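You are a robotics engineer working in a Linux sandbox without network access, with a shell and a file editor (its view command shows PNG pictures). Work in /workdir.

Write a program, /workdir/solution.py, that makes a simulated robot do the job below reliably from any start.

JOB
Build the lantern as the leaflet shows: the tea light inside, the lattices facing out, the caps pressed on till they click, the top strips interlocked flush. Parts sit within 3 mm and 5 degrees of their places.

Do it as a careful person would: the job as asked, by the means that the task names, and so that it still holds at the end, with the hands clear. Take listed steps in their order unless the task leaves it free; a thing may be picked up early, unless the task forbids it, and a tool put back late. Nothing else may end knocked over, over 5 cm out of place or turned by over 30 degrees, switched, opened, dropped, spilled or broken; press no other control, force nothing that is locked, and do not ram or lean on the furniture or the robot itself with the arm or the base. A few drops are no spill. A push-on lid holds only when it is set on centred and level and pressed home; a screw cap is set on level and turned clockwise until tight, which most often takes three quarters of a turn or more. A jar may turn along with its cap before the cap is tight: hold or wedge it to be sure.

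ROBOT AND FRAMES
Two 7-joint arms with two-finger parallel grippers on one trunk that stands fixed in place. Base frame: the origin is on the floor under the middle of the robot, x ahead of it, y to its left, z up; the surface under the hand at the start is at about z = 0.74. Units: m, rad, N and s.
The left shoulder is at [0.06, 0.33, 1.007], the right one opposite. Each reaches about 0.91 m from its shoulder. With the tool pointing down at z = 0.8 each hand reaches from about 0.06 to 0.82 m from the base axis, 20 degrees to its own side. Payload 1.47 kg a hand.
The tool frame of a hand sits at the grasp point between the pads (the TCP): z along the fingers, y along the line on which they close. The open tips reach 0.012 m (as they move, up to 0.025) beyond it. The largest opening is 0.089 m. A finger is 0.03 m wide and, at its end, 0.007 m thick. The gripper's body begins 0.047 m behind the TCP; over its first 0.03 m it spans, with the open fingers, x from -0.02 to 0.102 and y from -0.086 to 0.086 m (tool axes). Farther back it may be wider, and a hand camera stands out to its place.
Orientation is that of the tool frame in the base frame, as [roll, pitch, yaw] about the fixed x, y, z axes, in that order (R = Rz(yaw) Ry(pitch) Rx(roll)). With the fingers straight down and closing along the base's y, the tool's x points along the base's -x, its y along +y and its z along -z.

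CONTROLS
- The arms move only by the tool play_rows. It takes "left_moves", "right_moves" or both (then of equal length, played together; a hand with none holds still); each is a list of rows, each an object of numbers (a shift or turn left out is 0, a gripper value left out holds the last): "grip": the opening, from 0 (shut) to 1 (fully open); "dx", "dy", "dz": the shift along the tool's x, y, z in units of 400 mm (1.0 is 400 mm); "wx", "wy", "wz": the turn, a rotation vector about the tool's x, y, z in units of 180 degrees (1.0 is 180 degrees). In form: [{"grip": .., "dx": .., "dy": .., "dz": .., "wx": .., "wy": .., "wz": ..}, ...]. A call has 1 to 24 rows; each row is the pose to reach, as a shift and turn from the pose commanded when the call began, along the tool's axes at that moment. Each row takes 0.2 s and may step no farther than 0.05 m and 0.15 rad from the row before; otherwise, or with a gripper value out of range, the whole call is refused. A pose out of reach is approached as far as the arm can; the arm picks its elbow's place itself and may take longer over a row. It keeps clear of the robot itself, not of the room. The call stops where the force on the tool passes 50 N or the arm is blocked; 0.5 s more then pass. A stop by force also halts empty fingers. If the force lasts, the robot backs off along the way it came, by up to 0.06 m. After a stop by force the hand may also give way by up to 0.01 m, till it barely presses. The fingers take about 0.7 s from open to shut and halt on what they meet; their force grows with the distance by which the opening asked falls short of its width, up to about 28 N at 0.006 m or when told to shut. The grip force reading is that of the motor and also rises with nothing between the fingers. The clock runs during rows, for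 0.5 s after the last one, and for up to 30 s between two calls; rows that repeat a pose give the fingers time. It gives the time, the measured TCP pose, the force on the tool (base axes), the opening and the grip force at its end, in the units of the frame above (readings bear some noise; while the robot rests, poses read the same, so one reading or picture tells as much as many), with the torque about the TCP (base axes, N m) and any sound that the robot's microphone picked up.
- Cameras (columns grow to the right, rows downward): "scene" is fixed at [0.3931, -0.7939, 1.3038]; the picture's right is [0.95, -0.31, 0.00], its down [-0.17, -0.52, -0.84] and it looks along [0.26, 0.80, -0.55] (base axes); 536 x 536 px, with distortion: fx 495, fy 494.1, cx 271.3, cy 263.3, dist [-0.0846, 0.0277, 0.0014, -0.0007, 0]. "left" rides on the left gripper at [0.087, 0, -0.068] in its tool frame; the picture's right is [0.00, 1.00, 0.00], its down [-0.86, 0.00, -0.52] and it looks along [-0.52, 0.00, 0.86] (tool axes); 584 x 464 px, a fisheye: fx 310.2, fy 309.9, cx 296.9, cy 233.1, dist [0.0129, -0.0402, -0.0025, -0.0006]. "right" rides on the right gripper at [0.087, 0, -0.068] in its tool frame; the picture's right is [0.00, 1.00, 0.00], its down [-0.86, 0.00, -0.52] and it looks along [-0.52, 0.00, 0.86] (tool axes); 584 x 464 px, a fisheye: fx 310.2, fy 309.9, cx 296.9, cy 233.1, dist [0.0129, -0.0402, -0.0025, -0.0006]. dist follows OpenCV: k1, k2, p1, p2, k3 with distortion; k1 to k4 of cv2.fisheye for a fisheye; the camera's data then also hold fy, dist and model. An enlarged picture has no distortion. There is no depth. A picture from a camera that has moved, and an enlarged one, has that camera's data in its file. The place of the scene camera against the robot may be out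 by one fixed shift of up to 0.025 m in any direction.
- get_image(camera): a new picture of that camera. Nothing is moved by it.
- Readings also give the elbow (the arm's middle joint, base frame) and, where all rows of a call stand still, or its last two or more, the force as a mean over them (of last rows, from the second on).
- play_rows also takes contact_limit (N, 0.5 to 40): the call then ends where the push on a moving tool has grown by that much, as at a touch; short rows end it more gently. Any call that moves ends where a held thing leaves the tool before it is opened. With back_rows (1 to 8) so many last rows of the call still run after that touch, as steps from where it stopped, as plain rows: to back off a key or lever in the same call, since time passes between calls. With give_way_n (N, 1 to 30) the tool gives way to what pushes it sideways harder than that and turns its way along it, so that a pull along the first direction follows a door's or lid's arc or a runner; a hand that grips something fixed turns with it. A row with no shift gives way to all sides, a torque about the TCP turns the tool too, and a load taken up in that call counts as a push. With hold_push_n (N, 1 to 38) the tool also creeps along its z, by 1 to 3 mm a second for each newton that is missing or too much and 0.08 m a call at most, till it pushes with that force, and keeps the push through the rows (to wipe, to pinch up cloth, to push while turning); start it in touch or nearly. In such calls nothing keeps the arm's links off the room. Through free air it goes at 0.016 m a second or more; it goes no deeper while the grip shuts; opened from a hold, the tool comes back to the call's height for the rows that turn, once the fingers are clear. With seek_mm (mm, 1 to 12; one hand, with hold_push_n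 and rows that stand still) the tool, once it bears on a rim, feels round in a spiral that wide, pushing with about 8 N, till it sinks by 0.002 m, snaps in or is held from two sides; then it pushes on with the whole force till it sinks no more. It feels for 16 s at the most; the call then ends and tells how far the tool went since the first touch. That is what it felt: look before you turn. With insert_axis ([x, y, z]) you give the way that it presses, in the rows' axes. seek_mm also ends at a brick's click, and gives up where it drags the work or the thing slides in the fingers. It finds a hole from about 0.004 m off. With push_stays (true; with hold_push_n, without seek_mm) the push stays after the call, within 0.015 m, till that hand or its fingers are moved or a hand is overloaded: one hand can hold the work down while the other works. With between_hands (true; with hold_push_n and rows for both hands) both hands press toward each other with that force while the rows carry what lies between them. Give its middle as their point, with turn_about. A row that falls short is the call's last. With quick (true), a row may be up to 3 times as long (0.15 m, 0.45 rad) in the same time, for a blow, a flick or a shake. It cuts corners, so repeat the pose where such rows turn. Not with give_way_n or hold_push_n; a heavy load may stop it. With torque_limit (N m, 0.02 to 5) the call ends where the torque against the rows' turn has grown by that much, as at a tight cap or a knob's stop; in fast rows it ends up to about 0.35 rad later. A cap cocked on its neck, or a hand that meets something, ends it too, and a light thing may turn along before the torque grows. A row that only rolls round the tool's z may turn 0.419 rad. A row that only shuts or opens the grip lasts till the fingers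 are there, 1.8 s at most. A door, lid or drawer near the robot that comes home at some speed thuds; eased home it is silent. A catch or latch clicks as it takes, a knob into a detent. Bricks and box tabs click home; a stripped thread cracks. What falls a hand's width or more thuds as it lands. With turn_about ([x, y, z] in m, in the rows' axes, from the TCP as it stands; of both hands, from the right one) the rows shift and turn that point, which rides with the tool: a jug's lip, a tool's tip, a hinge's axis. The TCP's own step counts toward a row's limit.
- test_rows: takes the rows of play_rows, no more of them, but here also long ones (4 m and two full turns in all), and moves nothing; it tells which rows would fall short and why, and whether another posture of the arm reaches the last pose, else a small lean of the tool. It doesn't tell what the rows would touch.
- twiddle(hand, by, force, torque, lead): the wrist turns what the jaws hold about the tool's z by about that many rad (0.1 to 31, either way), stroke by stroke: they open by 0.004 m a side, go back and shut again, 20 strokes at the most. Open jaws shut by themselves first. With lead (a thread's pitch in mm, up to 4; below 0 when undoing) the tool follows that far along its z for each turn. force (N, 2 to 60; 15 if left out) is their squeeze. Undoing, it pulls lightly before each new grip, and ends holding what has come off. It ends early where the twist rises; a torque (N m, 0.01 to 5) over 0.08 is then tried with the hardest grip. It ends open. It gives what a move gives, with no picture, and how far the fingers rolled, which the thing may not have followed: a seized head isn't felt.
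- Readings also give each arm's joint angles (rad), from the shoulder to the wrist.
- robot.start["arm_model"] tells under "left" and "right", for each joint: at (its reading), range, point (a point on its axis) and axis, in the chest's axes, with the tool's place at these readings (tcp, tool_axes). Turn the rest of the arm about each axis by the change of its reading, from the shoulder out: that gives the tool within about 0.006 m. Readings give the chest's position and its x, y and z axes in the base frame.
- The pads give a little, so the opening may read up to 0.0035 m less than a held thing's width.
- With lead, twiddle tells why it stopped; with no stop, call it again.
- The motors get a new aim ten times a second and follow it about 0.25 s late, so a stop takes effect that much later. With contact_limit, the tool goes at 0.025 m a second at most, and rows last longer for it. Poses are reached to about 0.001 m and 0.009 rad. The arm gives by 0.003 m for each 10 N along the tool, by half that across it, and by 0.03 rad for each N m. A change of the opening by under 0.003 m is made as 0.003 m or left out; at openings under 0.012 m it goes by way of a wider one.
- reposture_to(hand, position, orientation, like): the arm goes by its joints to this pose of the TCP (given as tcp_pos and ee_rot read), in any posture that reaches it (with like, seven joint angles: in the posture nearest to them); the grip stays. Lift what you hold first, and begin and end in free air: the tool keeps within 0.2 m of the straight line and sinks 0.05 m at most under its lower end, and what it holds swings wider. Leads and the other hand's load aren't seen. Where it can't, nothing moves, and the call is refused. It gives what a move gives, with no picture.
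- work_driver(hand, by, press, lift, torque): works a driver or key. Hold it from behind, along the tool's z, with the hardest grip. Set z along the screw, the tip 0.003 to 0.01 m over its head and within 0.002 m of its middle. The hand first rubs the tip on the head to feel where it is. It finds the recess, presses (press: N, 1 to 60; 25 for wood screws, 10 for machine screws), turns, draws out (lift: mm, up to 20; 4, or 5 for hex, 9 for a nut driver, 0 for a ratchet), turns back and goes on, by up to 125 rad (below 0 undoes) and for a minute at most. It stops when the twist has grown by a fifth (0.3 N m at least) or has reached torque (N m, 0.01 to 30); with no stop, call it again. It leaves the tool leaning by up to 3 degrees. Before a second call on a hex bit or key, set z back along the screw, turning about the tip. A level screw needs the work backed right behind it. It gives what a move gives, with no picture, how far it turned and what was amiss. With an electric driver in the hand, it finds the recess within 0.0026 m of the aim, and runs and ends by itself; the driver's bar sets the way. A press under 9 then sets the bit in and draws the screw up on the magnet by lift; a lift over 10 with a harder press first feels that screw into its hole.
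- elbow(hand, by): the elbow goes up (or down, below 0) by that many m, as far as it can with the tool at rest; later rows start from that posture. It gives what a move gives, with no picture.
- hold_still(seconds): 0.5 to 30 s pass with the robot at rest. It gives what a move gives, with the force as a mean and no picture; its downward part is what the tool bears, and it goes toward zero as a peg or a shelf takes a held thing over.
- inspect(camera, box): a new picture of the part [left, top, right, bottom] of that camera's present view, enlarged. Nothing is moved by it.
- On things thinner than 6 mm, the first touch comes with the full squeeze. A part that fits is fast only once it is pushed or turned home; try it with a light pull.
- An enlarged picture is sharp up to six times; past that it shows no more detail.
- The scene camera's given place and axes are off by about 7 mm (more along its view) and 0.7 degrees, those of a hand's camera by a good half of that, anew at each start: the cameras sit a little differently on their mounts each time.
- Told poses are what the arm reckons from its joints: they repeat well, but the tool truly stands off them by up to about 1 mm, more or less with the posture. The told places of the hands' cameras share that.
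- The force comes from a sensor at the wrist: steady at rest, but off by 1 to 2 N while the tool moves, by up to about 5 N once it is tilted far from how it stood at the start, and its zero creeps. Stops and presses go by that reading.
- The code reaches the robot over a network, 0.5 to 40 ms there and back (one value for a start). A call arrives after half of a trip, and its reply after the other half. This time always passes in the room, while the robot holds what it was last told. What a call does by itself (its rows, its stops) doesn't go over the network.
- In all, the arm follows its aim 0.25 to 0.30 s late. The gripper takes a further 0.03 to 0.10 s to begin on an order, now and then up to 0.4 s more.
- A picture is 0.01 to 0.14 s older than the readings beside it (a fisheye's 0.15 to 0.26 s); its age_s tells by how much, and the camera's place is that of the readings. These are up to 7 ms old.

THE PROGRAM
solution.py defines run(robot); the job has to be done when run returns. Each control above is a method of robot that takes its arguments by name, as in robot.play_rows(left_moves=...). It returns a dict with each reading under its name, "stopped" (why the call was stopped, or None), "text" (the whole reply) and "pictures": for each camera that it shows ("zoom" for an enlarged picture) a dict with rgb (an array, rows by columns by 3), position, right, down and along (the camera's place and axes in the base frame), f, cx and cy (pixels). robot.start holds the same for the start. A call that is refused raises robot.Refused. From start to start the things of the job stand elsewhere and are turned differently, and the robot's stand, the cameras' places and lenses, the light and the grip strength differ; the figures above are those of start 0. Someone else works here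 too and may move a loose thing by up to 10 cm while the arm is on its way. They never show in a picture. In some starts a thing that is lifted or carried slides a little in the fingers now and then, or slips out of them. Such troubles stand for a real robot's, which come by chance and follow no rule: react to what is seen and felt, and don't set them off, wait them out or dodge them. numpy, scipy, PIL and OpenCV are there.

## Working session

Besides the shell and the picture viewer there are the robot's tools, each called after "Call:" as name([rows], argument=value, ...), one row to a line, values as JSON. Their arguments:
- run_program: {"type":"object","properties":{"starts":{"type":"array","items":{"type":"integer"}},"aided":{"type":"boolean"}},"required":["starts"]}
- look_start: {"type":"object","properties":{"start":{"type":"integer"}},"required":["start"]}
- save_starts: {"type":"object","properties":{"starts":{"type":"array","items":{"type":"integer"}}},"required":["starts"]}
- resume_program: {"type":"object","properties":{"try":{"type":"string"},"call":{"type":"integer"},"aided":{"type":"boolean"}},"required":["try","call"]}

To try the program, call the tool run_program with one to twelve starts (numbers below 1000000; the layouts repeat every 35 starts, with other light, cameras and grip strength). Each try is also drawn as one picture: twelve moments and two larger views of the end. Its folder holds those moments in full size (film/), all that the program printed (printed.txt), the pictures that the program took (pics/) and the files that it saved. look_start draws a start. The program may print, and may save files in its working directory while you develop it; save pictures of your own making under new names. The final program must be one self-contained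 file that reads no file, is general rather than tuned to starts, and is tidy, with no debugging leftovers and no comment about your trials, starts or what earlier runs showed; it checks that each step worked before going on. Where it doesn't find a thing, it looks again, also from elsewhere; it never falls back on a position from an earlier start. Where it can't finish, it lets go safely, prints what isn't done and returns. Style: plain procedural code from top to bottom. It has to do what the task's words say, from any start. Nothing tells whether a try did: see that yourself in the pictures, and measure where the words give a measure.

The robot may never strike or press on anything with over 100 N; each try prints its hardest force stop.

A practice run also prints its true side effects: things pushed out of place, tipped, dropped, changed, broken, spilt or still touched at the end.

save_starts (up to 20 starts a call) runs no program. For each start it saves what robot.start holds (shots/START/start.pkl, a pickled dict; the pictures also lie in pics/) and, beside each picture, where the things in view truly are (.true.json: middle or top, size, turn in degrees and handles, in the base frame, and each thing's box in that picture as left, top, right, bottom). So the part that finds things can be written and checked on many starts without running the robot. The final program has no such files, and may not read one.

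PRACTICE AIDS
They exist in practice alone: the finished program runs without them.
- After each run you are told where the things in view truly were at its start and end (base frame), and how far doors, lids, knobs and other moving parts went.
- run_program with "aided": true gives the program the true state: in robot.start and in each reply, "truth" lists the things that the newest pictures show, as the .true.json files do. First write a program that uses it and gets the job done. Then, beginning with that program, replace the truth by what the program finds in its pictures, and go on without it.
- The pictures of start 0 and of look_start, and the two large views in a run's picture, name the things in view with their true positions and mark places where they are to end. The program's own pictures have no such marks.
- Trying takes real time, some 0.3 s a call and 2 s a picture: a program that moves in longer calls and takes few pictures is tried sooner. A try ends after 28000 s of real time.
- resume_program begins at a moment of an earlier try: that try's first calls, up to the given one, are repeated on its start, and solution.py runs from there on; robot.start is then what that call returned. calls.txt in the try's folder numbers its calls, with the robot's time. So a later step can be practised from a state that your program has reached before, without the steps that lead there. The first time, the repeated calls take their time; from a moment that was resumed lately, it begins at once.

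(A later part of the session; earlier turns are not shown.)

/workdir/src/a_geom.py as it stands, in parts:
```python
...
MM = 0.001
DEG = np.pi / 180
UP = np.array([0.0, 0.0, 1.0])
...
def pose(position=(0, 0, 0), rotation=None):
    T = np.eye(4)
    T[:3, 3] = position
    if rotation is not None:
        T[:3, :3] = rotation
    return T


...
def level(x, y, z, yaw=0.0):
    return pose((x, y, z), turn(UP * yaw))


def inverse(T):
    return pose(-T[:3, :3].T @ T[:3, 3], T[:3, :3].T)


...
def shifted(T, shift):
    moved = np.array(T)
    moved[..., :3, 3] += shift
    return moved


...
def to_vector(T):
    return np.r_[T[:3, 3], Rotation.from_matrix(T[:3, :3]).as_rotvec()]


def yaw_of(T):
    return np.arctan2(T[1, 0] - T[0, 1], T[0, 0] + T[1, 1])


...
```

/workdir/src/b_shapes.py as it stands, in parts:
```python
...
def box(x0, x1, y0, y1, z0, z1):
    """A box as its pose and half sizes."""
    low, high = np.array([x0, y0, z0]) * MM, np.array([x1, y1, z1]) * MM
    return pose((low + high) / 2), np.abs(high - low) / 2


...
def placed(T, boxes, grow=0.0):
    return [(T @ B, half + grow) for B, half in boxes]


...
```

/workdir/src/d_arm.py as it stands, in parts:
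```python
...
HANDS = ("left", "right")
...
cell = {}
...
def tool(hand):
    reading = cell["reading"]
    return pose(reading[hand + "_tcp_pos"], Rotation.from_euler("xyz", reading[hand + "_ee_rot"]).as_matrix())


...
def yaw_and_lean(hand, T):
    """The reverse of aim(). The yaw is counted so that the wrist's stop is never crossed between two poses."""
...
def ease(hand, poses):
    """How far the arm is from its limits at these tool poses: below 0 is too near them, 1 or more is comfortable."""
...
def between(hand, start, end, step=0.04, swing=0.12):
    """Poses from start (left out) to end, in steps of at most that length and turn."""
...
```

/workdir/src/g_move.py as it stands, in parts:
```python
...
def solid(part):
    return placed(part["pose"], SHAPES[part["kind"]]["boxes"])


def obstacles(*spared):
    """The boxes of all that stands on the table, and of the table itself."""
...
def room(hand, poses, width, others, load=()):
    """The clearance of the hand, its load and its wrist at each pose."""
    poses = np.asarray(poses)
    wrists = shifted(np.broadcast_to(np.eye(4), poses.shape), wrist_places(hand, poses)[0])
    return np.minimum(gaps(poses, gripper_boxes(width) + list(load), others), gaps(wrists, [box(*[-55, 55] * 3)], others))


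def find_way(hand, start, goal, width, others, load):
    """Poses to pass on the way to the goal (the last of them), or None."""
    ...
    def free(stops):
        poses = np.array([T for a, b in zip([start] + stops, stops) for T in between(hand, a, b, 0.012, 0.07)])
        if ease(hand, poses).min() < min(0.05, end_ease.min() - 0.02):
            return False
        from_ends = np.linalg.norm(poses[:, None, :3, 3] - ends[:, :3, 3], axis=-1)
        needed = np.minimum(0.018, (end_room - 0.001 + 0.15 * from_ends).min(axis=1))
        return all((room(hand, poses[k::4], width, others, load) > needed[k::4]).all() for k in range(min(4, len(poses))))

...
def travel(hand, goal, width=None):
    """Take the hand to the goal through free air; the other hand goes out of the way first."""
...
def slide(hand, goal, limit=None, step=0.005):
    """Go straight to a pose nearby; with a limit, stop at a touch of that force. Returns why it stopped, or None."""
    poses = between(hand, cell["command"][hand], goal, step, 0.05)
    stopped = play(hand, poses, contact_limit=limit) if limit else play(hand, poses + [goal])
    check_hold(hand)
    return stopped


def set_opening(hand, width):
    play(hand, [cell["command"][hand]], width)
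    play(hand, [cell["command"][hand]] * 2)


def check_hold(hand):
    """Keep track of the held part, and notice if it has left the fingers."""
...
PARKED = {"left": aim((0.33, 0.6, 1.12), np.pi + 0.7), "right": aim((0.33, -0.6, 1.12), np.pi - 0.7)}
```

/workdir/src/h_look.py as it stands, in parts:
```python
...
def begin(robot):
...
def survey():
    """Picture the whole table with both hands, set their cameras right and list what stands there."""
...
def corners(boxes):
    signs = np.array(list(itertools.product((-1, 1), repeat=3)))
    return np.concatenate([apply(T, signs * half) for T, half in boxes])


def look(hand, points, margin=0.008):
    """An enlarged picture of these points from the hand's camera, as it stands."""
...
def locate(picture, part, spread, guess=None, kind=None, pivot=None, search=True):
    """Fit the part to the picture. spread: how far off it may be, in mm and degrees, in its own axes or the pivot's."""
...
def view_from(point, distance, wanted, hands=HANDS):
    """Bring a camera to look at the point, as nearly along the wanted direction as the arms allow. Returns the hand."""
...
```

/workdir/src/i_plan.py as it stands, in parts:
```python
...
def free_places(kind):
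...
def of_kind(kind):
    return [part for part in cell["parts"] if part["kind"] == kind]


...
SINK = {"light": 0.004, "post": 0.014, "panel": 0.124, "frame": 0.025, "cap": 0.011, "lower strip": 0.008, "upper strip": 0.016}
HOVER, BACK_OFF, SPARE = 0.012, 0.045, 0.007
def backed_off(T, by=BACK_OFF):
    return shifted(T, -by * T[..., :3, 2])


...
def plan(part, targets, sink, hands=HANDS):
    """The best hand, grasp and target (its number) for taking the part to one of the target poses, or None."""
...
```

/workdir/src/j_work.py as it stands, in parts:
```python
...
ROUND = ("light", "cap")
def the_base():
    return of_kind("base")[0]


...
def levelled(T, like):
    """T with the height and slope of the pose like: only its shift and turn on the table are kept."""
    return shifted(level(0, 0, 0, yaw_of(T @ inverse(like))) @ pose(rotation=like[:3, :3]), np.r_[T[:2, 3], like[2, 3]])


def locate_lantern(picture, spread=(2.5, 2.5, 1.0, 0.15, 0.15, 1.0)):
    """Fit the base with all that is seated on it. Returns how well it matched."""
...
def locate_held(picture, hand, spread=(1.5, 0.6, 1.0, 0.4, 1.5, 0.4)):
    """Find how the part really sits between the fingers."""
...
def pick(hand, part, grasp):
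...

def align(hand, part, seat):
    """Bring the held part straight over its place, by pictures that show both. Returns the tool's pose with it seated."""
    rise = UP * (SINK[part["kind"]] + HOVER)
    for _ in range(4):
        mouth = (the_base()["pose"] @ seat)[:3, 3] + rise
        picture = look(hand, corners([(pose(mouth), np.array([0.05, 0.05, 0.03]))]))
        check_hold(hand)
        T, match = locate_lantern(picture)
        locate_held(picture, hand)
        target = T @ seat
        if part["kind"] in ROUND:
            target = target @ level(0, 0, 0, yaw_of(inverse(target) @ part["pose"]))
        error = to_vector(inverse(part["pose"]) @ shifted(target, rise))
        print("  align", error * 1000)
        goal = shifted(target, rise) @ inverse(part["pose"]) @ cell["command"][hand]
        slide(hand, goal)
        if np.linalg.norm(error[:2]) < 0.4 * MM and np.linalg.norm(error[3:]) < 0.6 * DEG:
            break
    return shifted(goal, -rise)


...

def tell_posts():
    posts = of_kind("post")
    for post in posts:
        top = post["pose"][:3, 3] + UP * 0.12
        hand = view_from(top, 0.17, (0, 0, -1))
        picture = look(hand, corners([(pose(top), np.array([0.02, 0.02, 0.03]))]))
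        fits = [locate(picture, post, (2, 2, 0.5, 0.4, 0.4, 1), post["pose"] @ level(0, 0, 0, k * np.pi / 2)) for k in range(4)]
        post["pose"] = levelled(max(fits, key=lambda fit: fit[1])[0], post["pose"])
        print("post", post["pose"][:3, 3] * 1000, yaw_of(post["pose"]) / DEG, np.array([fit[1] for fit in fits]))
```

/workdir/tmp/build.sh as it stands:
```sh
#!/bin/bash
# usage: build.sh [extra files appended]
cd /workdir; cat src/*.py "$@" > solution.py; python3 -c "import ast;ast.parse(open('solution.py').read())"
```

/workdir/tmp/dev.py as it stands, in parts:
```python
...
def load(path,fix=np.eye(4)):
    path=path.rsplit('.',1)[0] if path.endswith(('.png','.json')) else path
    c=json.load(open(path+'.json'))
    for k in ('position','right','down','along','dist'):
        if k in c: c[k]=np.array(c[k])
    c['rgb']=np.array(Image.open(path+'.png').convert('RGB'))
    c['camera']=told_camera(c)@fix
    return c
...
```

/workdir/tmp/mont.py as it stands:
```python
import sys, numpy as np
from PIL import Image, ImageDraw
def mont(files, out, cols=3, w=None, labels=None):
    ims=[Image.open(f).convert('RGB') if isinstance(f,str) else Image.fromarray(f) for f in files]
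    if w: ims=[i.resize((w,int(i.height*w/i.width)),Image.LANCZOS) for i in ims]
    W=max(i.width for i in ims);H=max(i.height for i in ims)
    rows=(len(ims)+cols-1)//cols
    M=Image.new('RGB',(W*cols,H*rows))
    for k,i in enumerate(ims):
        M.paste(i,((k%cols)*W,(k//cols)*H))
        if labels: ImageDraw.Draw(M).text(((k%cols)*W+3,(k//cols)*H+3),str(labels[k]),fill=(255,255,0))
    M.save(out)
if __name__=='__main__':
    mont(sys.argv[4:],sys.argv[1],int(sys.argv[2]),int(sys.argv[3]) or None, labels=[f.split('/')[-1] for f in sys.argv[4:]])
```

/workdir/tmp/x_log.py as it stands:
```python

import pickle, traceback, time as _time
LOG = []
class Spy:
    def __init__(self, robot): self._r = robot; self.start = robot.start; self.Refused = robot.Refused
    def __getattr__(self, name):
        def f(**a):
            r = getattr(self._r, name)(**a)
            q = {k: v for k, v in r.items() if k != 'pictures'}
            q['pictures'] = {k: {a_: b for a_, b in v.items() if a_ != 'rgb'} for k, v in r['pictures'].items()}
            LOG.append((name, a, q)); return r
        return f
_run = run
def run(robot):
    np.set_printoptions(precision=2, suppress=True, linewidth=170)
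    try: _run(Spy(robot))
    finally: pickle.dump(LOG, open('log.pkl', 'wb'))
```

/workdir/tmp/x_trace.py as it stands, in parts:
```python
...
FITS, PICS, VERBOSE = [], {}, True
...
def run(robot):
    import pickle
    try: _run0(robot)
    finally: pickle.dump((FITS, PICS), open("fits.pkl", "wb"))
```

```bash
cd /workdir; cat runs/011_start3/printed.txt | cut -c1-150 | head -48; python3 tmp/mont.py tmp/m.png 4 480 runs/011_start3/ov_0{01,02,05,06,07,09,10,11,12,13,14}.jpg
```

```text
    #1 post m=0.73 [-1.29 -0.1  -0.12  0.12 -0.04 -0.09]
    #1 post m=0.79 [-0.21  1.38 -0.16  0.01 -0.06 -0.06]
    #1 post m=0.88 [ 1.39  0.25 -0.03 -0.05  0.   -0.08]
    #1 post m=0.84 [ 0.22 -1.33  0.04  0.05  0.07 -0.11]
post [ 419.11 -120.25  759.28] 179.9229529681169 [0.73 0.79 0.88 0.84]
    #2 post m=0.86 [ 0.33 -0.19  0.16 -0.   -0.04  0.07]
    #2 post m=0.92 [-0.15 -0.28  0.1  -0.01 -0.01  0.06]
    #2 post m=0.85 [-0.28  0.18 -0.06 -0.   -0.   -0.02]
    #2 post m=0.76 [ 0.33  0.36  0.03  0.05 -0.06  0.01]
post [ 485.78 -120.15  759.28] 90.06093599425475 [0.86 0.92 0.85 0.76]
    #3 post m=0.82 [-0.41 -0.84  0.07 -0.01 -0.02  0.  ]
    #3 post m=0.96 [-0.9   0.45  0.01 -0.01  0.04  0.05]
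    #3 post m=0.83 [ 0.44  0.93 -0.14  0.04 -0.    0.02]
    #3 post m=0.69 [ 0.94 -0.42 -0.06  0.01 -0.05 -0.06]
post [ 550.05 -120.9   759.28] 90.05372706296093 [0.82 0.96 0.83 0.69]
    #4 post m=0.74 [-0.67 -0.58 -0.2   0.04 -0.05 -0.04]
    #4 post m=0.86 [-0.73  0.76 -0.28 -0.01  0.03 -0.01]
    #4 post m=0.89 [ 0.76  0.74 -0.09  0.02  0.03 -0.08]
    #4 post m=0.80 [ 0.67 -0.68 -0.03  0.07  0.01 -0.07]
post [ 614.74 -120.74  759.28] 179.92083822042093 [0.74 0.86 0.89 0.8 ]
light left 0 0
    #5 light m=0.81 [ 2.05  0.87 -0.57 -0.03 -0.04  0.  ]
  width 0.0372 force [-0.2, -0.8, 0.6] 27.8
    #6 light m=0.79 [-0.47  1.17  1.15  0.2   1.06 -0.05]
  lifted None [-0.1, -0.5, 0.0]
    #7 lantern m=1.00 [-0.31 -0.26 -0.5  -0.01 -0.07 -0.13]
    #7 light m=0.95 [ 0.26 -0.13  0.08 -0.09 -0.14 -0.  ]
  align [-0.41 -0.76 -0.22  1.71 -3.85 -0.  ]
    #8 lantern m=0.99 [-0.33 -0.11 -0.66 -0.01 -0.08 -0.  ]
    #8 light m=0.94 [ 0.06 -0.03 -0.06 -0.01 -0.12 -0.  ]
  align [-0.2   0.06 -0.05  2.93 -5.72  0.  ]
  down 4 [-0.62 -0.33  0.78] [-0.2, -0.3, 0.4] ["stopped in row 7 (left hand): the force on the tool changed by as much as was asked; the commanded po
  down 8 [-0.12 -0.63  0.88] [-3.5, -0.1, 5.6] []
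  down 15 [-0.22 -0.63  0.78] [-3.4, -0.1, 5.6] []
    #9 lantern m=0.95 [ 0.93 -0.18 -0.57  0.17  0.04  0.03]
post right 0 3
    #10 post m=0.95 [-0.2   0.58  0.44  0.01  0.28 -0.21]
  width 0.022 force [-0.1, 0.0, 0.3] 27.8
    #11 post m=0.92 [-1.08  0.87  0.81  0.57  0.68  0.  ]
  lifted None [-0.2, 0.1, -0.3]
    #12 lantern m=0.94 [-0.04 -1.55 -0.76 -0.18 -0.07 -0.31]
    #12 post m=0.90 [-0.01 -0.04  0.01 -0.03 -0.22 -0.04]
  align [ 0.77  0.49 -2.42  0.12 -2.1  -3.49]
    #13 lantern m=0.94 [-0.13  0.13 -0.9  -0.16 -0.06 -0.04]
    #13 post m=0.91 [-0.03 -0.01 -0.03  0.01  0.03 -0.03]
  align [ 0.09 -0.34  0.03  0.18 -2.29 -4.81]
  down 4 [ 0.36  0.53 14.66] [-0.2, -0.1, -0.4] ["stopped in row 7 (right hand): the force on the tool changed by as much as was asked; the commanded 
  down 8 [0.96 0.03 3.36] [-0.2, 0.3, 0.2] ["stopped in row 6 (right hand): the force on the tool changed by as much as was asked; the commanded pose 
```

View /workdir/tmp/m.png

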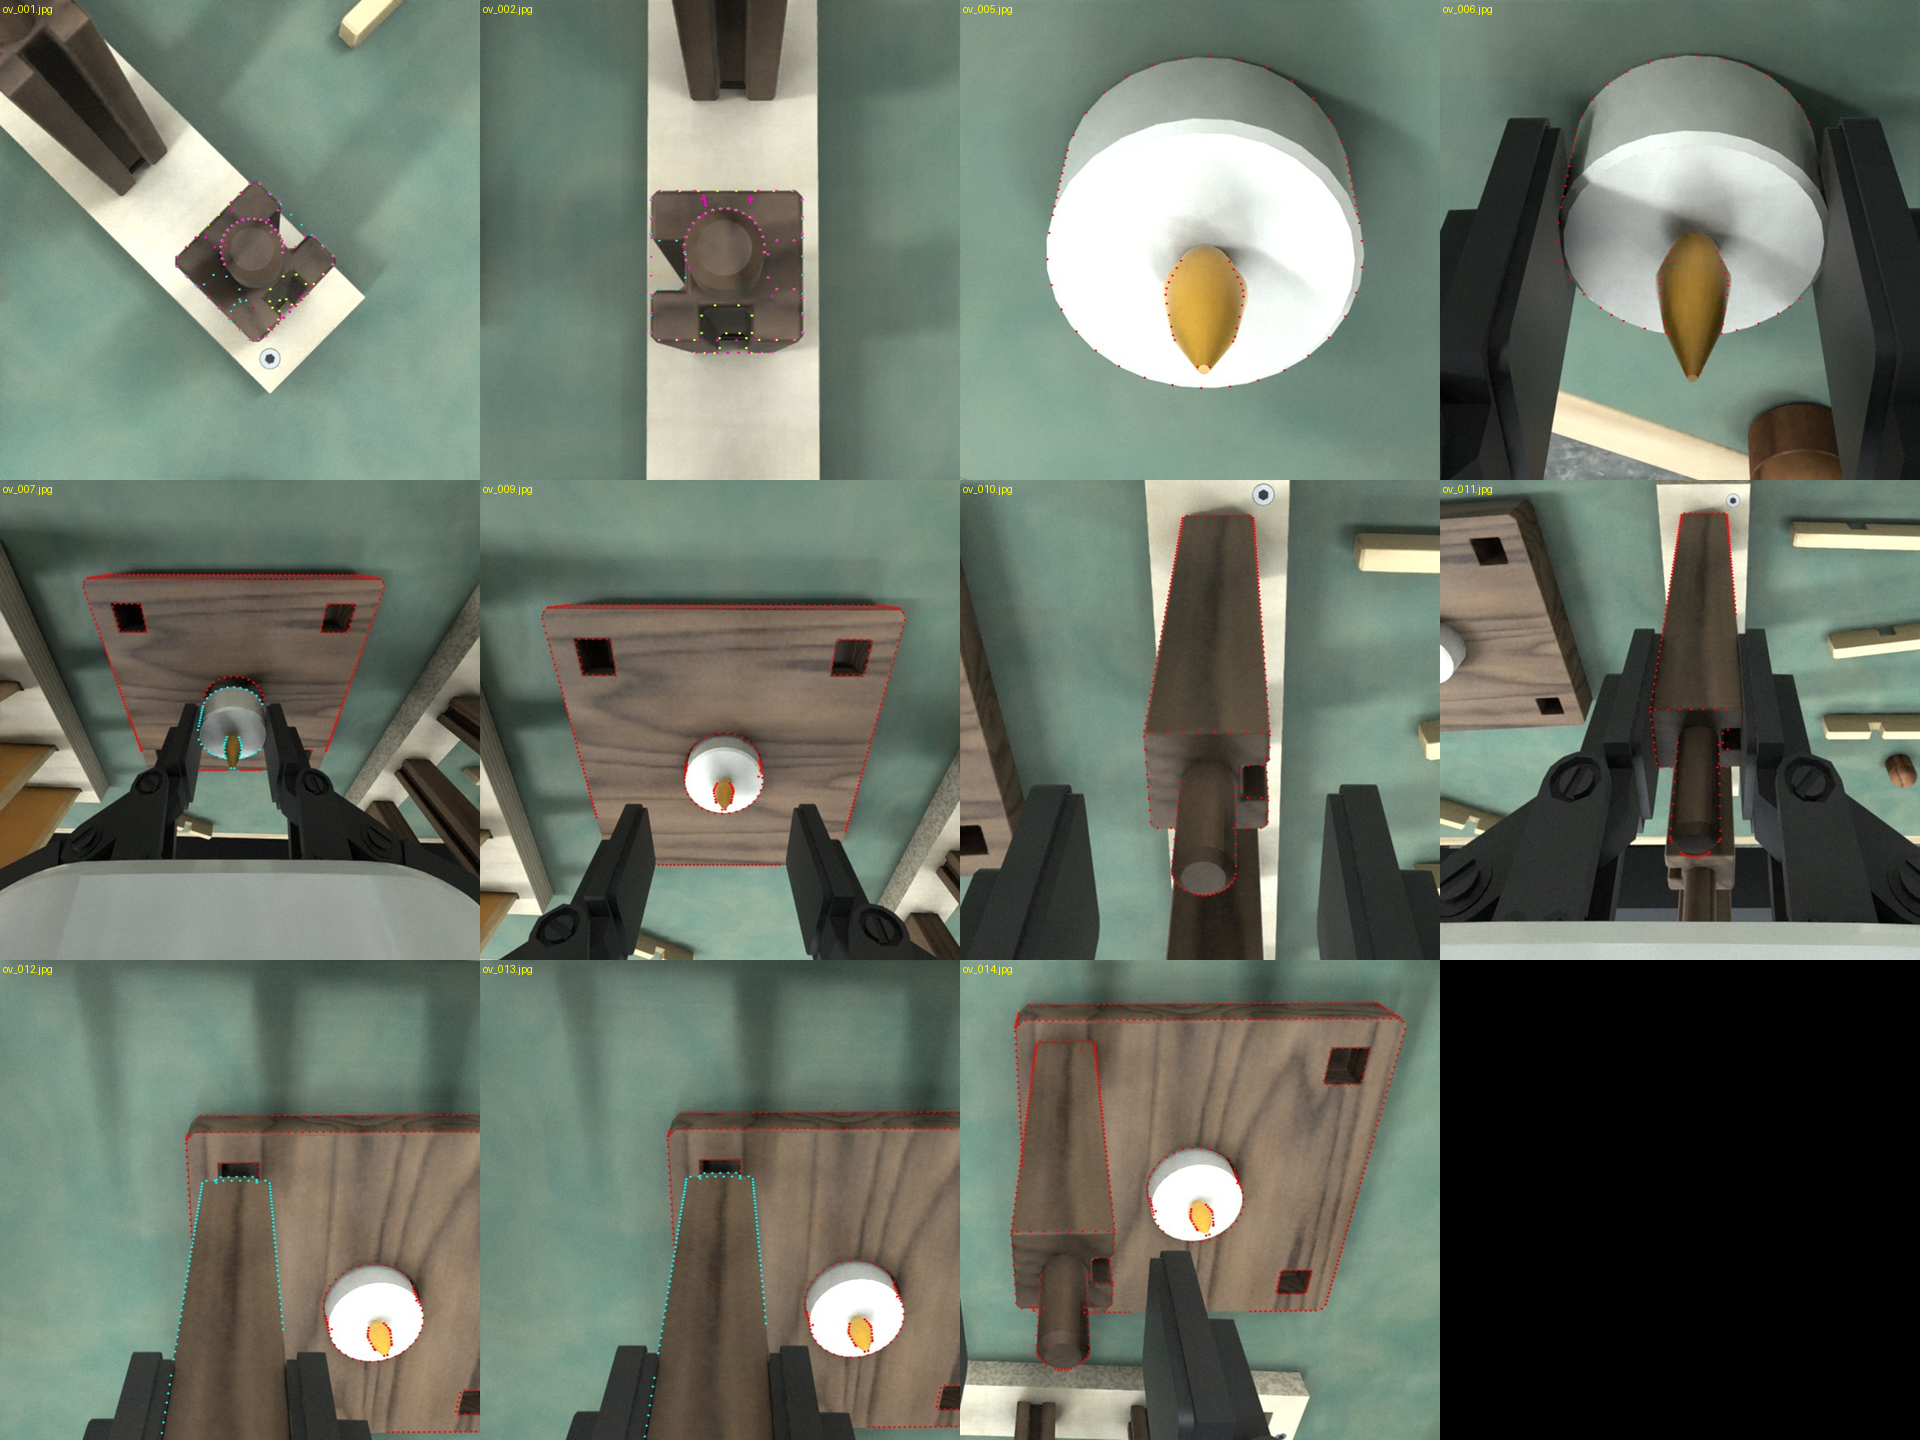

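```bash
cd /workdir; python3 - <<'E'
s=open('tmp/x_trace.py').read()
s=s.replace('''    finally: pickle.dump((FITS, PICS), open("fits.pkl", "wb"))''','''    finally:
        pickle.dump((FITS, PICS), open("fits.pkl", "wb"))
        pickle.dump({k: v for k, v in cell.items() if k not in ("robot", "reading")}, open("cell.pkl", "wb"))''')
open('tmp/x_trace.py','w').write(s)
E
cat > tmp/t10.py <<'E'
exec(open('tmp/dev.py').read())
import copy
W=pickle.load(open('tmp/worlds.pkl','rb'))
cell['shoulder']={'left':np.array([.06,.33,1.007]),'right':np.array([.06,-.33,1.007])}
cell['parts'],cell['fixtures'],cell['table'],cell['area']=copy.deepcopy(W[3])
for p in of_kind('strip'): p['kind']='lower strip'
for p,y in zip(of_kind('post'),(180,90,90,180)): p['pose']=p['pose']@level(0,0,0,y*DEG)
base=the_base(); ps=sorted(of_kind('post'),key=lambda p:-p['pose'][0,3])
fp=free_places('post'); r=plan(ps[0],[base['pose']@T for _,T in fp],.014)
ps[0]['place'],ps[0]['seat']=fp[r['target']]; ps[0]['pose']=base['pose']@ps[0]['seat']
a=backed_off(ps[0]['pose']@r['grasp']['pose'])
fp=free_places('post'); r=plan(ps[1],[base['pose']@T for _,T in fp],.014)
b=backed_off(ps[1]['pose']@r['grasp']['pose'])
print(a,b,yaw_and_lean('right',a),yaw_and_lean('right',b))
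P=np.array(between('right',a,b)); print(ease('right',P),room('right',P,0.036,obstacles())*1000)
print(find_way('right',a,b,0.036,obstacles(),[]))
L=pickle.load(open('runs/011_start3/log.pkl','rb')); print([ (r['right_tcp_pos'],r['right_ee_rot']) for n,a_,r in L if 'right_tcp_pos' in r][-1])
E
python3 tmp/t10.py
```

```text
[[-0.07  1.    0.    0.49]
 [ 1.    0.07  0.    0.09]
 [ 0.    0.   -1.    0.93]
 [ 0.    0.    0.    1.  ]] [[ 1.   -0.    0.    0.55]
 [-0.   -1.    0.   -0.12]
 [ 0.    0.   -1.    0.93]
 [ 0.    0.    0.    1.  ]] (np.float64(4.777838827334477), array([0., 0.])) (np.float64(3.1415926535897927), array([0., 0.]))
[1.6  1.71 1.82 1.92 2.02 2.11 2.19 2.27 2.29 2.27 2.26 2.25 2.24 2.23] [ 8.23  8.43 16.78 25.68 30.   30.   30.   30.   30.   21.71  8.89  1.21 -2.27 13.4 ]
None
([0.4894, 0.0928, 0.925], [3.129, 0.014, 1.632])
```

```bash
cd /workdir; sed -i 's/(end_room - 0.001 + 0.15 \* from_ends)/(end_room - 0.001 + 0.2 * np.maximum(from_ends - 0.035, 0))/' src/g_move.py; python3 tmp/t10.py | tail -18 | head -3
python3 - <<'E'
s=open('/workdir/src/j_work.py').read()
a=s.index('def align('); b=s.index('def tell_posts(')
s=s[:a]+'''def align(hand, part, seat, hover):
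    """Bring the held part straight over its place, by pictures that show both. Returns how far it then has to sink."""
    rise = UP * (SINK[part["kind"]] + hover)
    for _ in range(4):
        picture = look(hand, corners(placed(shifted(the_base()["pose"] @ seat, rise), [VIEW[part["kind"]]])))
        check_hold(hand)
        T, match = locate_lantern(picture)
        locate_held(picture, hand)
        target = shifted(T @ seat, rise)
        if part["kind"] in ROUND:
            target = target @ level(0, 0, 0, yaw_of(inverse(target) @ part["pose"]))
        error = to_vector(inverse(part["pose"]) @ target)
        print("  align", error * 1000)
        crooked = np.linalg.norm(error[3:]) > 0.6 * DEG
        change = target @ inverse(part["pose"]) if crooked else pose(target[:3, 3] - part["pose"][:3, 3])
        bottom = tool(hand)[2, 3] + target[2, 3] - part["pose"][2, 3] - rise[2]
        slide(hand, change @ cell["command"][hand])
        if np.linalg.norm(error[:2]) < 0.4 * MM and not crooked:
            break
    return bottom


VIEW = {"light": box(-40, 40, -40, 40, -20, 30), "post": box(-40, 40, -40, 40, -30, 60), "panel": box(-66, 66, -15, 15, -30, 60),
        "frame": box(-70, 70, -70, 70, -30, 14), "cap": box(-25, 25, -25, 25, -25, 20),
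        "lower strip": box(-62, 62, -25, 25, -20, 16), "upper strip": box(-62, 62, -25, 25, -25, 16)}


def fit_part(part):
    free = free_places(part["kind"])
    chosen = plan(part, [the_base()["pose"] @ seat for _, seat in free], SINK[part["kind"]])
    hand, grasp, (name, seat) = chosen["hand"], chosen["grasp"], free[chosen["target"]]
    print(part["kind"], hand, round(grasp["tilt"] / DEG), name)
    pick(hand, part, grasp)
    hover = 0.036 if part["kind"] == "panel" else HOVER
    travel(hand, shifted(the_base()["pose"] @ seat, UP * (SINK[part["kind"]] + hover)) @ inverse(part["grip"]))
    bottom = align(hand, part, seat, hover)
    if part["kind"] == "panel":
        slide(hand, shifted(cell["command"][hand], -UP * 0.028), 3)
        bottom = align(hand, part, seat, 0.008)
    start = tool(hand)
    home = shifted(cell["command"][hand], UP * (bottom - start[2, 3]))
    for limit in (3, 6, 12) + ((20, 30, 38) if part["kind"] == "cap" else ()):
        stopped = slide(hand, shifted(home, -UP * (0.002 + limit * 0.0003)), limit, 0.003)
        print("  down", limit, (tool(hand)[:3, 3] - np.r_[start[:2, 3], bottom]) * 1000, cell["reading"][hand + "_contact_force"],
              [line[:50] for line in cell["reading"]["text"].split("\\n") if not line.startswith(("left", "right", "chest", "time"))])
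        if "click" in cell["reading"]["text"]:
            break
    slide(hand, shifted(cell["command"][hand], UP * 0.0003 * max(0, cell["reading"][hand + "_contact_force"][2])))
    del cell["held"][hand]
    set_opening(hand, grasp["thickness"] + 2 * SPARE)
    part.update(place=name, seat=seat, pose=the_base()["pose"] @ seat)
    slide(hand, backed_off(cell["command"][hand]))
    locate_lantern(look(hand, corners(solid(part) + solid(the_base()))))


def tell_strips(pictures):
    strips = of_kind("lower strip")
    for strip in strips:
        hand = view_from(strip["pose"][:3, 3], 0.2, strip["pose"][:3, 1] * np.sign(strip["pose"][0, 1]) * 0.6 - UP)
        picture = look(hand, corners(solid(strip)))
        fits = {kind: locate(picture, strip, (2, 2, 0.5, 0.3, 0.3, 1.5), kind=kind) for kind in ("lower strip", "upper strip")}
        strip["kind"] = max(fits, key=lambda kind: fits[kind][1])
        strip["pose"] = levelled(fits[strip["kind"]][0], strip["pose"])


'''+s[b:]
open('/workdir/src/j_work.py','w').write(s)
E
cat > tmp/x_main.py <<'E'

def run(robot):
    begin(robot)
    survey()
    tell_posts()
    tell_strips(None)
    for kind in SINK:
        for p in sorted(of_kind(kind), key=lambda p: -p["pose"][0, 3]): fit_part(p)
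    for h in HANDS: travel(h, PARKED[h])
E
sed -i 's/^FITS, PICS, VERBOSE = .*/FITS, PICS, VERBOSE = [], {}, True\nimport builtins as _b\n_LOGF = open("trace.txt", "w")\ndef print(*a):\n    _b.print(*a, file=_LOGF, flush=True)/' tmp/x_trace.py
tmp/build.sh tmp/x_main.py tmp/x_trace.py tmp/x_log.py
```

```text
 [ 1.    0.07  0.    0.09]
 [ 0.    0.   -1.    0.93]
 [ 0.    0.    0.    1.  ]] [[ 1.   -0.    0.    0.55]
```

Call:
run_program(starts=[3])

```text
start 3: the program ran to its end; ended at 906 s after 572 calls; force stops 0; side effects: none; picture: runs/012_start3/film.png
truly, at the start (base frame, m): 
truly, at the end (base frame, m): lantern base middle [0.55, 0.04, 0.751], turned 94.0 degrees; battery tea light middle [0.551, 0.041, 0.776], turned -134.0 degrees; grooved post middle [0.602, 0.099, 0.83], turned -176.0 degrees; lattice panel middle [0.606, 0.044, 0.824], turned 94.0 degrees; notched strip middle [0.572, 0.042, 0.901], turned 94.0 degrees; grooved post middle [0.499, -0.018, 0.83], turned 3.0 degrees; lattice panel middle [0.555, -0.015, 0.824], turned 3.0 degrees; notched strip middle [0.53, 0.039, 0.901], turned -86.0 degrees; grooved post middle [0.609, -0.011, 0.83], turned 94.0 degrees; lattice panel middle [0.548, 0.096, 0.824], turned -176.0 degrees; notched strip middle [0.55, 0.062, 0.901], turned 4.0 degrees; grooved post middle [0.492, 0.092, 0.83], turned -86.0 degrees; lattice panel middle [0.496, 0.037, 0.824], turned -86.0 degrees; notched strip middle [0.552, 0.02, 0.901], turned -176.0 degrees; lantern top frame middle [0.551, 0.041, 0.894], turned 94.0 degrees; cherry cap middle [0.602, 0.099, 0.912], turned -81.0 degrees
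```

```bash
cd /workdir; sed -n '/^post left\|^post right/,$p' runs/012_start3/trace.txt | sed "s/\['stopped in row.*/STOP/; s/\[\]$//" | cut -c1-130 | awk 'NR<=75'; echo ...; grep -v '^    #' runs/012_start3/trace.txt | sed -n '/^panel/,$p' | sed "s/'stopped in row[^']*'/STOP/; s/\[\]$//" | cut -c1-130 | tail -n +20
```

```text
post right 0 3
    #16 post m=0.95 [-0.45  1.69  0.14  0.01  0.29 -0.12]
  width 0.022 force [-0.2, 2.1, 0.2] 28.0
    #17 post m=0.97 [-2.11  0.89 -1.87  0.82  0.86 -0.18]
  lifted None [-0.3, 0.0, -0.3]
    #18 lantern m=0.81 [ 0.85 -1.33 -0.35 -0.06  0.02 -0.03]
    #18 post m=0.90 [ 0.72  0.11 -0.36 -0.24 -0.47  0.02]
  align [-0.75  0.51  2.26 -3.81  9.24  1.66]
    #19 lantern m=0.82 [ 0.03 -0.16 -0.15 -0.04  0.02 -0.01]
    #19 post m=0.91 [ 0.15  0.03 -0.2  -0.01 -0.02 -0.03]
  align [ 0.07 -0.03  0.67 -3.86 10.04  0.99]
    #20 lantern m=0.82 [ 0.06 -0.12 -0.43 -0.05  0.01  0.02]
    #20 post m=0.91 [-0.08  0.09 -0.08 -0.05  0.01 -0.01]
  align [-0.58  0.63 -0.55  2.32  3.6   2.34]
    #21 lantern m=0.81 [-0.12  0.17 -0.26 -0.04  0.02 -0.01]
    #21 post m=0.92 [ 0.02 -0.01 -0.04  0.01  0.01 -0.02]
  align [ 0.14 -0.2  -0.12  2.41  3.43  1.77]
  down 3 [-0.2  -0.1   0.41] [-0.2, 0.0, 0.5] STOP
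  down 6 [-0.3   0.4   0.31] [-0.9, -2.1, 3.2] 
  down 12 [-0.5   0.3   0.41] [-0.6, -2.3, 5.3] 
    #22 lantern m=0.89 [ 0.39  0.47 -0.02  0.08 -0.01  0.08]
post right 0 1
    #23 post m=0.90 [-0.92 -0.33  0.01 -0.23  0.03 -0.03]
  width 0.022 force [-0.1, 0.1, 0.1] 28.2
    #24 post m=0.95 [-1.78  1.08 -0.01  0.49  0.51 -0.04]
  lifted None [-0.1, 0.0, -0.4]
    #25 lantern m=0.86 [-1.65  0.25 -1.47  0.01 -0.04 -0.11]
    #25 post m=0.90 [-0.59 -0.08  0.48 -0.16 -0.09 -0.  ]
  align [ 0.61  1.63 -0.37  5.58 -1.99  0.21]
    #26 lantern m=0.83 [ 0.18  0.18 -1.09  0.01 -0.06  0.06]
    #26 post m=0.92 [-0.12 -0.16  0.03 -0.04  0.14  0.02]
  align [-0.1   0.89 -0.34  7.52 -2.57 -0.43]
    #27 lantern m=0.86 [-0.34 -0.04 -1.94 -0.02 -0.04 -0.09]
    #27 post m=0.92 [ 0.01 -0.05  0.22 -0.01 -0.03  0.04]
  align [ 0.05 -0.36  0.12  7.45 -2.39 -1.43]
  down 3 [ 0.6  -0.4   0.28] [-0.1, -0.1, 0.4] STOP
  down 6 [1.1  0.3  0.28] [-0.8, -0.2, 4.2] 
  down 12 [1.1  0.2  0.28] [-1.4, -0.6, 6.7] 
    #28 lantern m=0.89 [ 0.66 -0.26 -0.91  0.04 -0.23 -0.  ]
post left 0 0
    #29 post m=0.87 [-1.    0.39  0.13 -0.13  0.01  0.07]
  width 0.022 force [0.5, -0.4, 0.2] 28.2
    #30 post m=0.92 [-1.96  0.93 -1.08  0.21  0.84 -0.02]
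  lifted None [0.3, -0.5, -0.3]
    #31 lantern m=0.93 [-0.07  2.91 -1.16  0.11 -0.06  0.09]
    #31 post m=0.92 [ 0.03 -0.1   0.16  0.09 -0.06  0.03]
  align [-1.06  1.03  0.32  1.57  0.79 -8.74]
    #32 lantern m=0.93 [-0.03  0.3  -1.05  0.12 -0.07  0.04]
    #32 post m=0.95 [-0.03 -0.02 -0.3   0.02  0.13  0.06]
  align [ 0.23  0.69 -0.09  4.    0.79 -6.97]
    #33 lantern m=0.96 [ 0.11 -0.18 -1.02  0.12 -0.07 -0.01]
    #33 post m=0.94 [ 0.04  0.01 -0.24  0.01 -0.01  0.03]
  align [ 0.33  0.65 -0.2   3.79  0.92 -6.59]
    #34 lantern m=0.95 [-0.29 -0.14 -1.13  0.11 -0.06 -0.01]
    #34 post m=0.96 [ 0.19  0.01  0.18  0.01 -0.09  0.05]
  align [ 0.02 -0.95 -0.01  2.12  1.4  -6.01]
  down 3 [-0.2  -0.3   1.21] [0.1, -0.5, 0.8] STOP
  down 6 [ 0.   -0.3   1.21] [0.1, -0.7, 1.2] STOP
  down 12 [ 0.6  -0.3   1.41] [-2.0, 0.7, 9.3] 
    #35 lantern m=0.89 [ 0.31 -0.3   0.3  -0.06 -0.03 -0.04]
post left 0 2
    #36 post m=0.92 [-0.88 -1.3  -0.08  0.1   0.08  0.1 ]
  width 0.022 force [0.2, -0.7, 0.8] 27.6
    #37 post m=0.94 [-0.2   0.62 -0.14  0.57  0.75 -0.02]
  lifted None [-0.2, -0.5, 0.3]
    #38 lantern m=0.97 [-0.1   0.5  -1.49  0.    0.06  0.27]
    #38 post m=0.91 [-0.57  0.07  0.2  -0.02  0.21 -0.01]
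  align [-0.42  0.41 -0.85 -4.77  5.03  2.09]
    #39 lantern m=0.98 [ 0.25 -0.25 -1.35  0.01  0.06 -0.07]
    #39 post m=0.90 [-0.12 -0.02  0.24 -0.02  0.06  0.02]
  align [-0.46  0.54  0.44 -6.03  5.35  1.1 ]
    #40 lantern m=0.97 [-0.11  0.18 -1.48  0.01  0.07 -0.04]
    #40 post m=0.93 [-0.03  0.01  0.06 -0.03  0.    0.01]
  align [ 0.41 -0.04 -0.45 -5.97  5.68  0.55]
    #41 lantern m=0.98 [ 0.04 -0.   -1.33  0.04  0.07  0.07]
...
  align [ 0.14 -0.09 -0.38  2.1   7.06  7.57]
  align [ 1.78  0.78 -0.46  3.21 -9.47 -1.78]
  align [-1.51  0.04 -0.02  3.48 -1.94 -1.62]
  align [-0.41 -0.21 -0.14  3.7   1.34 -1.43]
  down 3 [0.2  0.4  2.04] [0.6, -0.5, 0.4] [STOP]
  down 6 [1.3  0.4  1.54] [0.4, -0.6, 0.6] [STOP]
  down 12 [ 0.8  -0.8   1.44] [-0.1, 0.1, 1.1] [STOP]
panel left 0 0
  width 0.006 force [0.3, -0.7, 0.8] 27.1
  lifted None [0.1, -0.8, 0.1]
  align [  0.78  -1.28  -0.59   3.48 -20.83   9.05]
  align [-0.03  0.46 -0.4   3.7  -3.59 -0.17]
  align [ 0.62 -0.24 -0.61  3.5  -4.53 -1.01]
  align [-0.77 -0.27  0.65  3.27 -4.46 -0.37]
  align [  3.13   0.25  -1.34   4.68 -24.16  -2.04]
  align [-3.16 -0.11  0.02 -2.76 17.22 -0.84]
  align [ 1.09  0.11  0.18  0.23 -5.15 -0.7 ]
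  align [-0.95 -0.3   0.51  0.21  1.65  0.44]
  down 3 [-0.4 -0.5  2. ] [0.0, -0.4, 1.0] [STOP]
  down 6 [-0.2 -0.8  1.6] [0.0, -0.1, 0.9] [STOP]
  down 12 [ 0.1 -1.   1.5] [-1.0, 1.0, 10.5] 
panel left 0 1
  width 0.006 force [0.2, -0.7, 0.6] 27.1
  lifted None [0.2, -0.3, 0.5]
  align [-0.26 -0.66 -0.52 -3.4  22.98 -3.51]
  align [ 0.9  -0.36 -0.57 -0.54 -0.88  6.19]
  align [-0.94  1.53  0.65 -0.06 -0.33  3.17]
  align [ 0.06 -0.74 -0.79 -0.02  0.63  4.28]
  align [ 0.73 -0.25  0.25 -1.75 -5.44  3.78]
  align [-1.    0.9  -0.55 -0.67 -0.58  3.26]
  align [ 0.76 -0.03  0.84 -0.67 -6.92  2.62]
  align [ 1.07 -0.19 -0.17 -0.93 -7.4   3.43]
  down 3 [ 0.4  -0.3   0.97] [0.7, -1.2, 1.0] [STOP]
  down 6 [ 0.6  -0.7   0.87] [0.1, -1.6, 6.4] 
  down 12 [ 0.1  -1.2   0.57] [0.4, -1.9, 8.4] 
frame left 0 0
  width 0.0279 force [0.3, -0.5, 0.3] 28.0
  lifted None [0.3, -0.7, -0.6]
  align [-0.07  1.52  0.39  0.19 -3.01 -1.26]
  align [-0.13  0.24  0.36 -1.35 -3.07  3.97]
  down 3 [ 0.3  -0.7   0.54] [0.0, -0.4, 0.7] [STOP]
  down 6 [ 0.2  -0.9   0.64] [-0.4, -0.4, 0.8] [STOP]
  down 12 [ 1.2  -1.3   0.64] [-1.9, 0.9, 9.8] 
cap right 0 0
  width 0.02 force [-0.1, 0.0, 0.0] 28.0
  lifted None [-0.1, -0.1, -0.2]
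  align [ 0.51 -0.64  3.62  5.58 -1.04 -0.  ]
  align [-0.65 -0.71 -1.79  3.06 -1.22 -0.  ]
  align [ 0.94  0.03  0.68  0.64 -1.    0.  ]
  align [-0.51  0.34 -0.39 -0.68 -1.05  0.  ]
  down 3 [-0.1   0.9   3.49] [-0.2, 0.2, 0.8] [STOP]
  down 6 [-0.5   1.2   3.49] [-0.3, -0.3, 0.8] [STOP]
  down 12 [0.2  2.4  2.99] [-1.0, -1.0, 9.9] 
  down 20 [0.4  2.9  1.59] [-0.9, -1.3, 11.5] 
  down 30 [ 0.4   2.5  -0.71] [-1.3, -1.4, 12.7] 
  down 38 [ 0.4   2.5  -0.81] [-1.4, -1.8, 15.3] 
cap right 0 3
  width 0.0196 force [-0.2, -0.3, 0.2] 28.3
  lifted None [-0.1, -0.3, -0.3]
  align [-0.02 -2.26  2.37  1.25  3.55  0.  ]
  align [ 0.92 -0.08 -1.02 -2.82  2.43  0.  ]
  align [-0.36  0.16  0.21 -3.49  1.94 -0.  ]
  down 3 [ 0.6  -0.2   3.39] [0.0, -0.1, 0.6] [STOP]
  down 6 [0.7  0.2  3.39] [0.0, -0.2, 0.8] [STOP]
  down 12 [1.2  1.3  2.89] [-0.8, -1.0, 10.3] 
  down 20 [1.6  1.2  2.19] [-0.9, -0.8, 11.3] 
  down 30 [ 1.    1.5  -1.51] [-0.6, -1.0, 11.5] 
  down 38 [ 1.4   1.7  -1.61] [-0.9, -1.1, 14.0] 
cap right 0 1
  width 0.02 force [0.0, -0.3, 0.0] 27.7
  lifted None [-0.2, -0.2, -0.3]
  align [ 2.25  0.48  1.7  -2.8  -3.03 -0.  ]
  align [ 0.16 -0.27 -0.33 -4.14 -2.64  0.  ]
  down 3 [-0.7   0.2   3.43] [-0.1, -0.1, 0.4] [STOP]
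  down 6 [0.   0.   3.53] [-0.3, 0.0, 0.5] [STOP]
  down 12 [0.4  0.7  3.33] [-0.8, -0.3, 9.5] 
  down 20 [1.   0.8  1.83] [-1.1, -0.4, 11.6] 
  down 30 [ 0.9   0.4  -0.47] [-1.0, -0.2, 12.0] 
  down 38 [ 1.    0.7  -1.67] [-1.3, -0.3, 13.6] 
cap left 0 2
  width 0.02 force [0.3, -0.5, 0.9] 27.6
  lifted None [0.2, -0.7, 0.8]
  align [ 0.66  1.37 -0.62  2.77 -2.88 -0.  ]
  align [ 0.11  0.06 -0.82 -1.4   3.84  0.  ]
  down 3 [0.2  0.1  2.62] [0.2, -0.6, 1.6] [STOP]
  down 6 [0.5  0.7  2.42] [0.4, -0.7, 1.2] [STOP]
  down 12 [0.4  0.6  1.42] [-0.3, -0.7, 1.1] [STOP]
  down 20 [ 1.    0.5  -0.98] [-0.6, -0.7, 13.4] 
  down 30 [ 1.3   0.3  -3.78] [-1.1, -0.7, 14.9] 
  down 38 [ 1.2   0.9  -5.58] [-1.0, -1.1, 16.1] 
lower strip right 0 3
  width 0.0081 force [-0.2, -0.4, -0.2] 27.8
  lifted None [-0.1, -0.3, -0.3]
  align [-0.02 -3.8   0.88  4.23 -7.86 -2.3 ]
  align [-0.15 -0.68 -0.53  6.34 -7.86 -1.74]
  align [ 0.71  0.27  0.67  8.04 -9.57 -2.36]
  align [-0.47  0.69 -0.43  0.76 -2.86 -2.09]
  down 3 [ 1.1  -0.4  -0.17] [-0.3, -0.5, 0.5] [STOP]
  down 6 [ 1.2  -0.6  -0.37] [-0.1, -0.1, -0.4] [STOP]
  down 12 [ 4.    0.2  -0.57] [-1.9, -1.0, 9.1] 
lower strip left 0 1
  width 0.0081 force [-0.3, -0.9, 0.9] 27.6
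  lifted None [-0.1, -1.0, 0.6]
  align [ -2.98   1.03  -0.02   7.79 -42.11  -1.24]
  align [-4.61  0.32  1.59  7.36 10.35  6.26]
  align [-0.37 -0.32  0.89 -2.76 40.29 -0.52]
  align [ 1.   -0.78  0.24  3.18  5.03 -0.11]
  down 3 [-0.4  -0.1   0.25] [-0.3, -0.9, 1.1] [STOP]
  down 6 [ 0.9   0.4  -0.45] [-0.4, -0.7, 1.1] [STOP]
  down 12 [ 1.6   1.2  -0.75] [-1.9, -2.0, 11.0] 
upper strip right 0 0
  width 0.0081 force [-0.1, -0.3, -0.4] 28.1
  lifted None [-0.2, -0.3, -0.6]
  align [ 3.46 -2.34  3.2   9.83 -7.12 -7.17]
  align [-0.27  0.54  0.64  9.51 -5.23  2.19]
  align [ 0.32 -0.74  0.04  2.39  6.11  1.52]
  align [-0.67  0.19 -0.21  5.45  5.52  1.45]
  down 3 [-0.4  -0.5  -0.08] [-0.1, -0.4, 0.3] [STOP]
  down 6 [ 3.4  -0.9   0.62] [-0.9, 0.1, 2.1] 
  down 12 [ 3.8  -0.9   0.52] [-1.7, 0.1, 4.7] 
upper strip right 0 2
  width 0.0081 force [-0.2, -0.6, -0.2] 28.0
  lifted None [-0.2, -0.4, 0.1]
  align [ 0.68  0.93  0.76  1.29 -8.64 -0.24]
  align [-0.05  0.13  0.93 10.86 -6.   -0.39]
  align [ 0.28  0.15 -0.74  7.98 -8.01 -0.82]
  align [ 0.16 -0.06  0.4   2.05  4.26 -1.39]
  down 3 [ 0.   0.  -0.4] [-0.3, -0.6, 0.2] [STOP]
  down 6 [ 0.1  0.  -0.4] [-0.8, -1.2, 3.8] 
  down 12 [ 0.3  0.2 -0.6] [-1.2, -1.6, 6.2] 
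```

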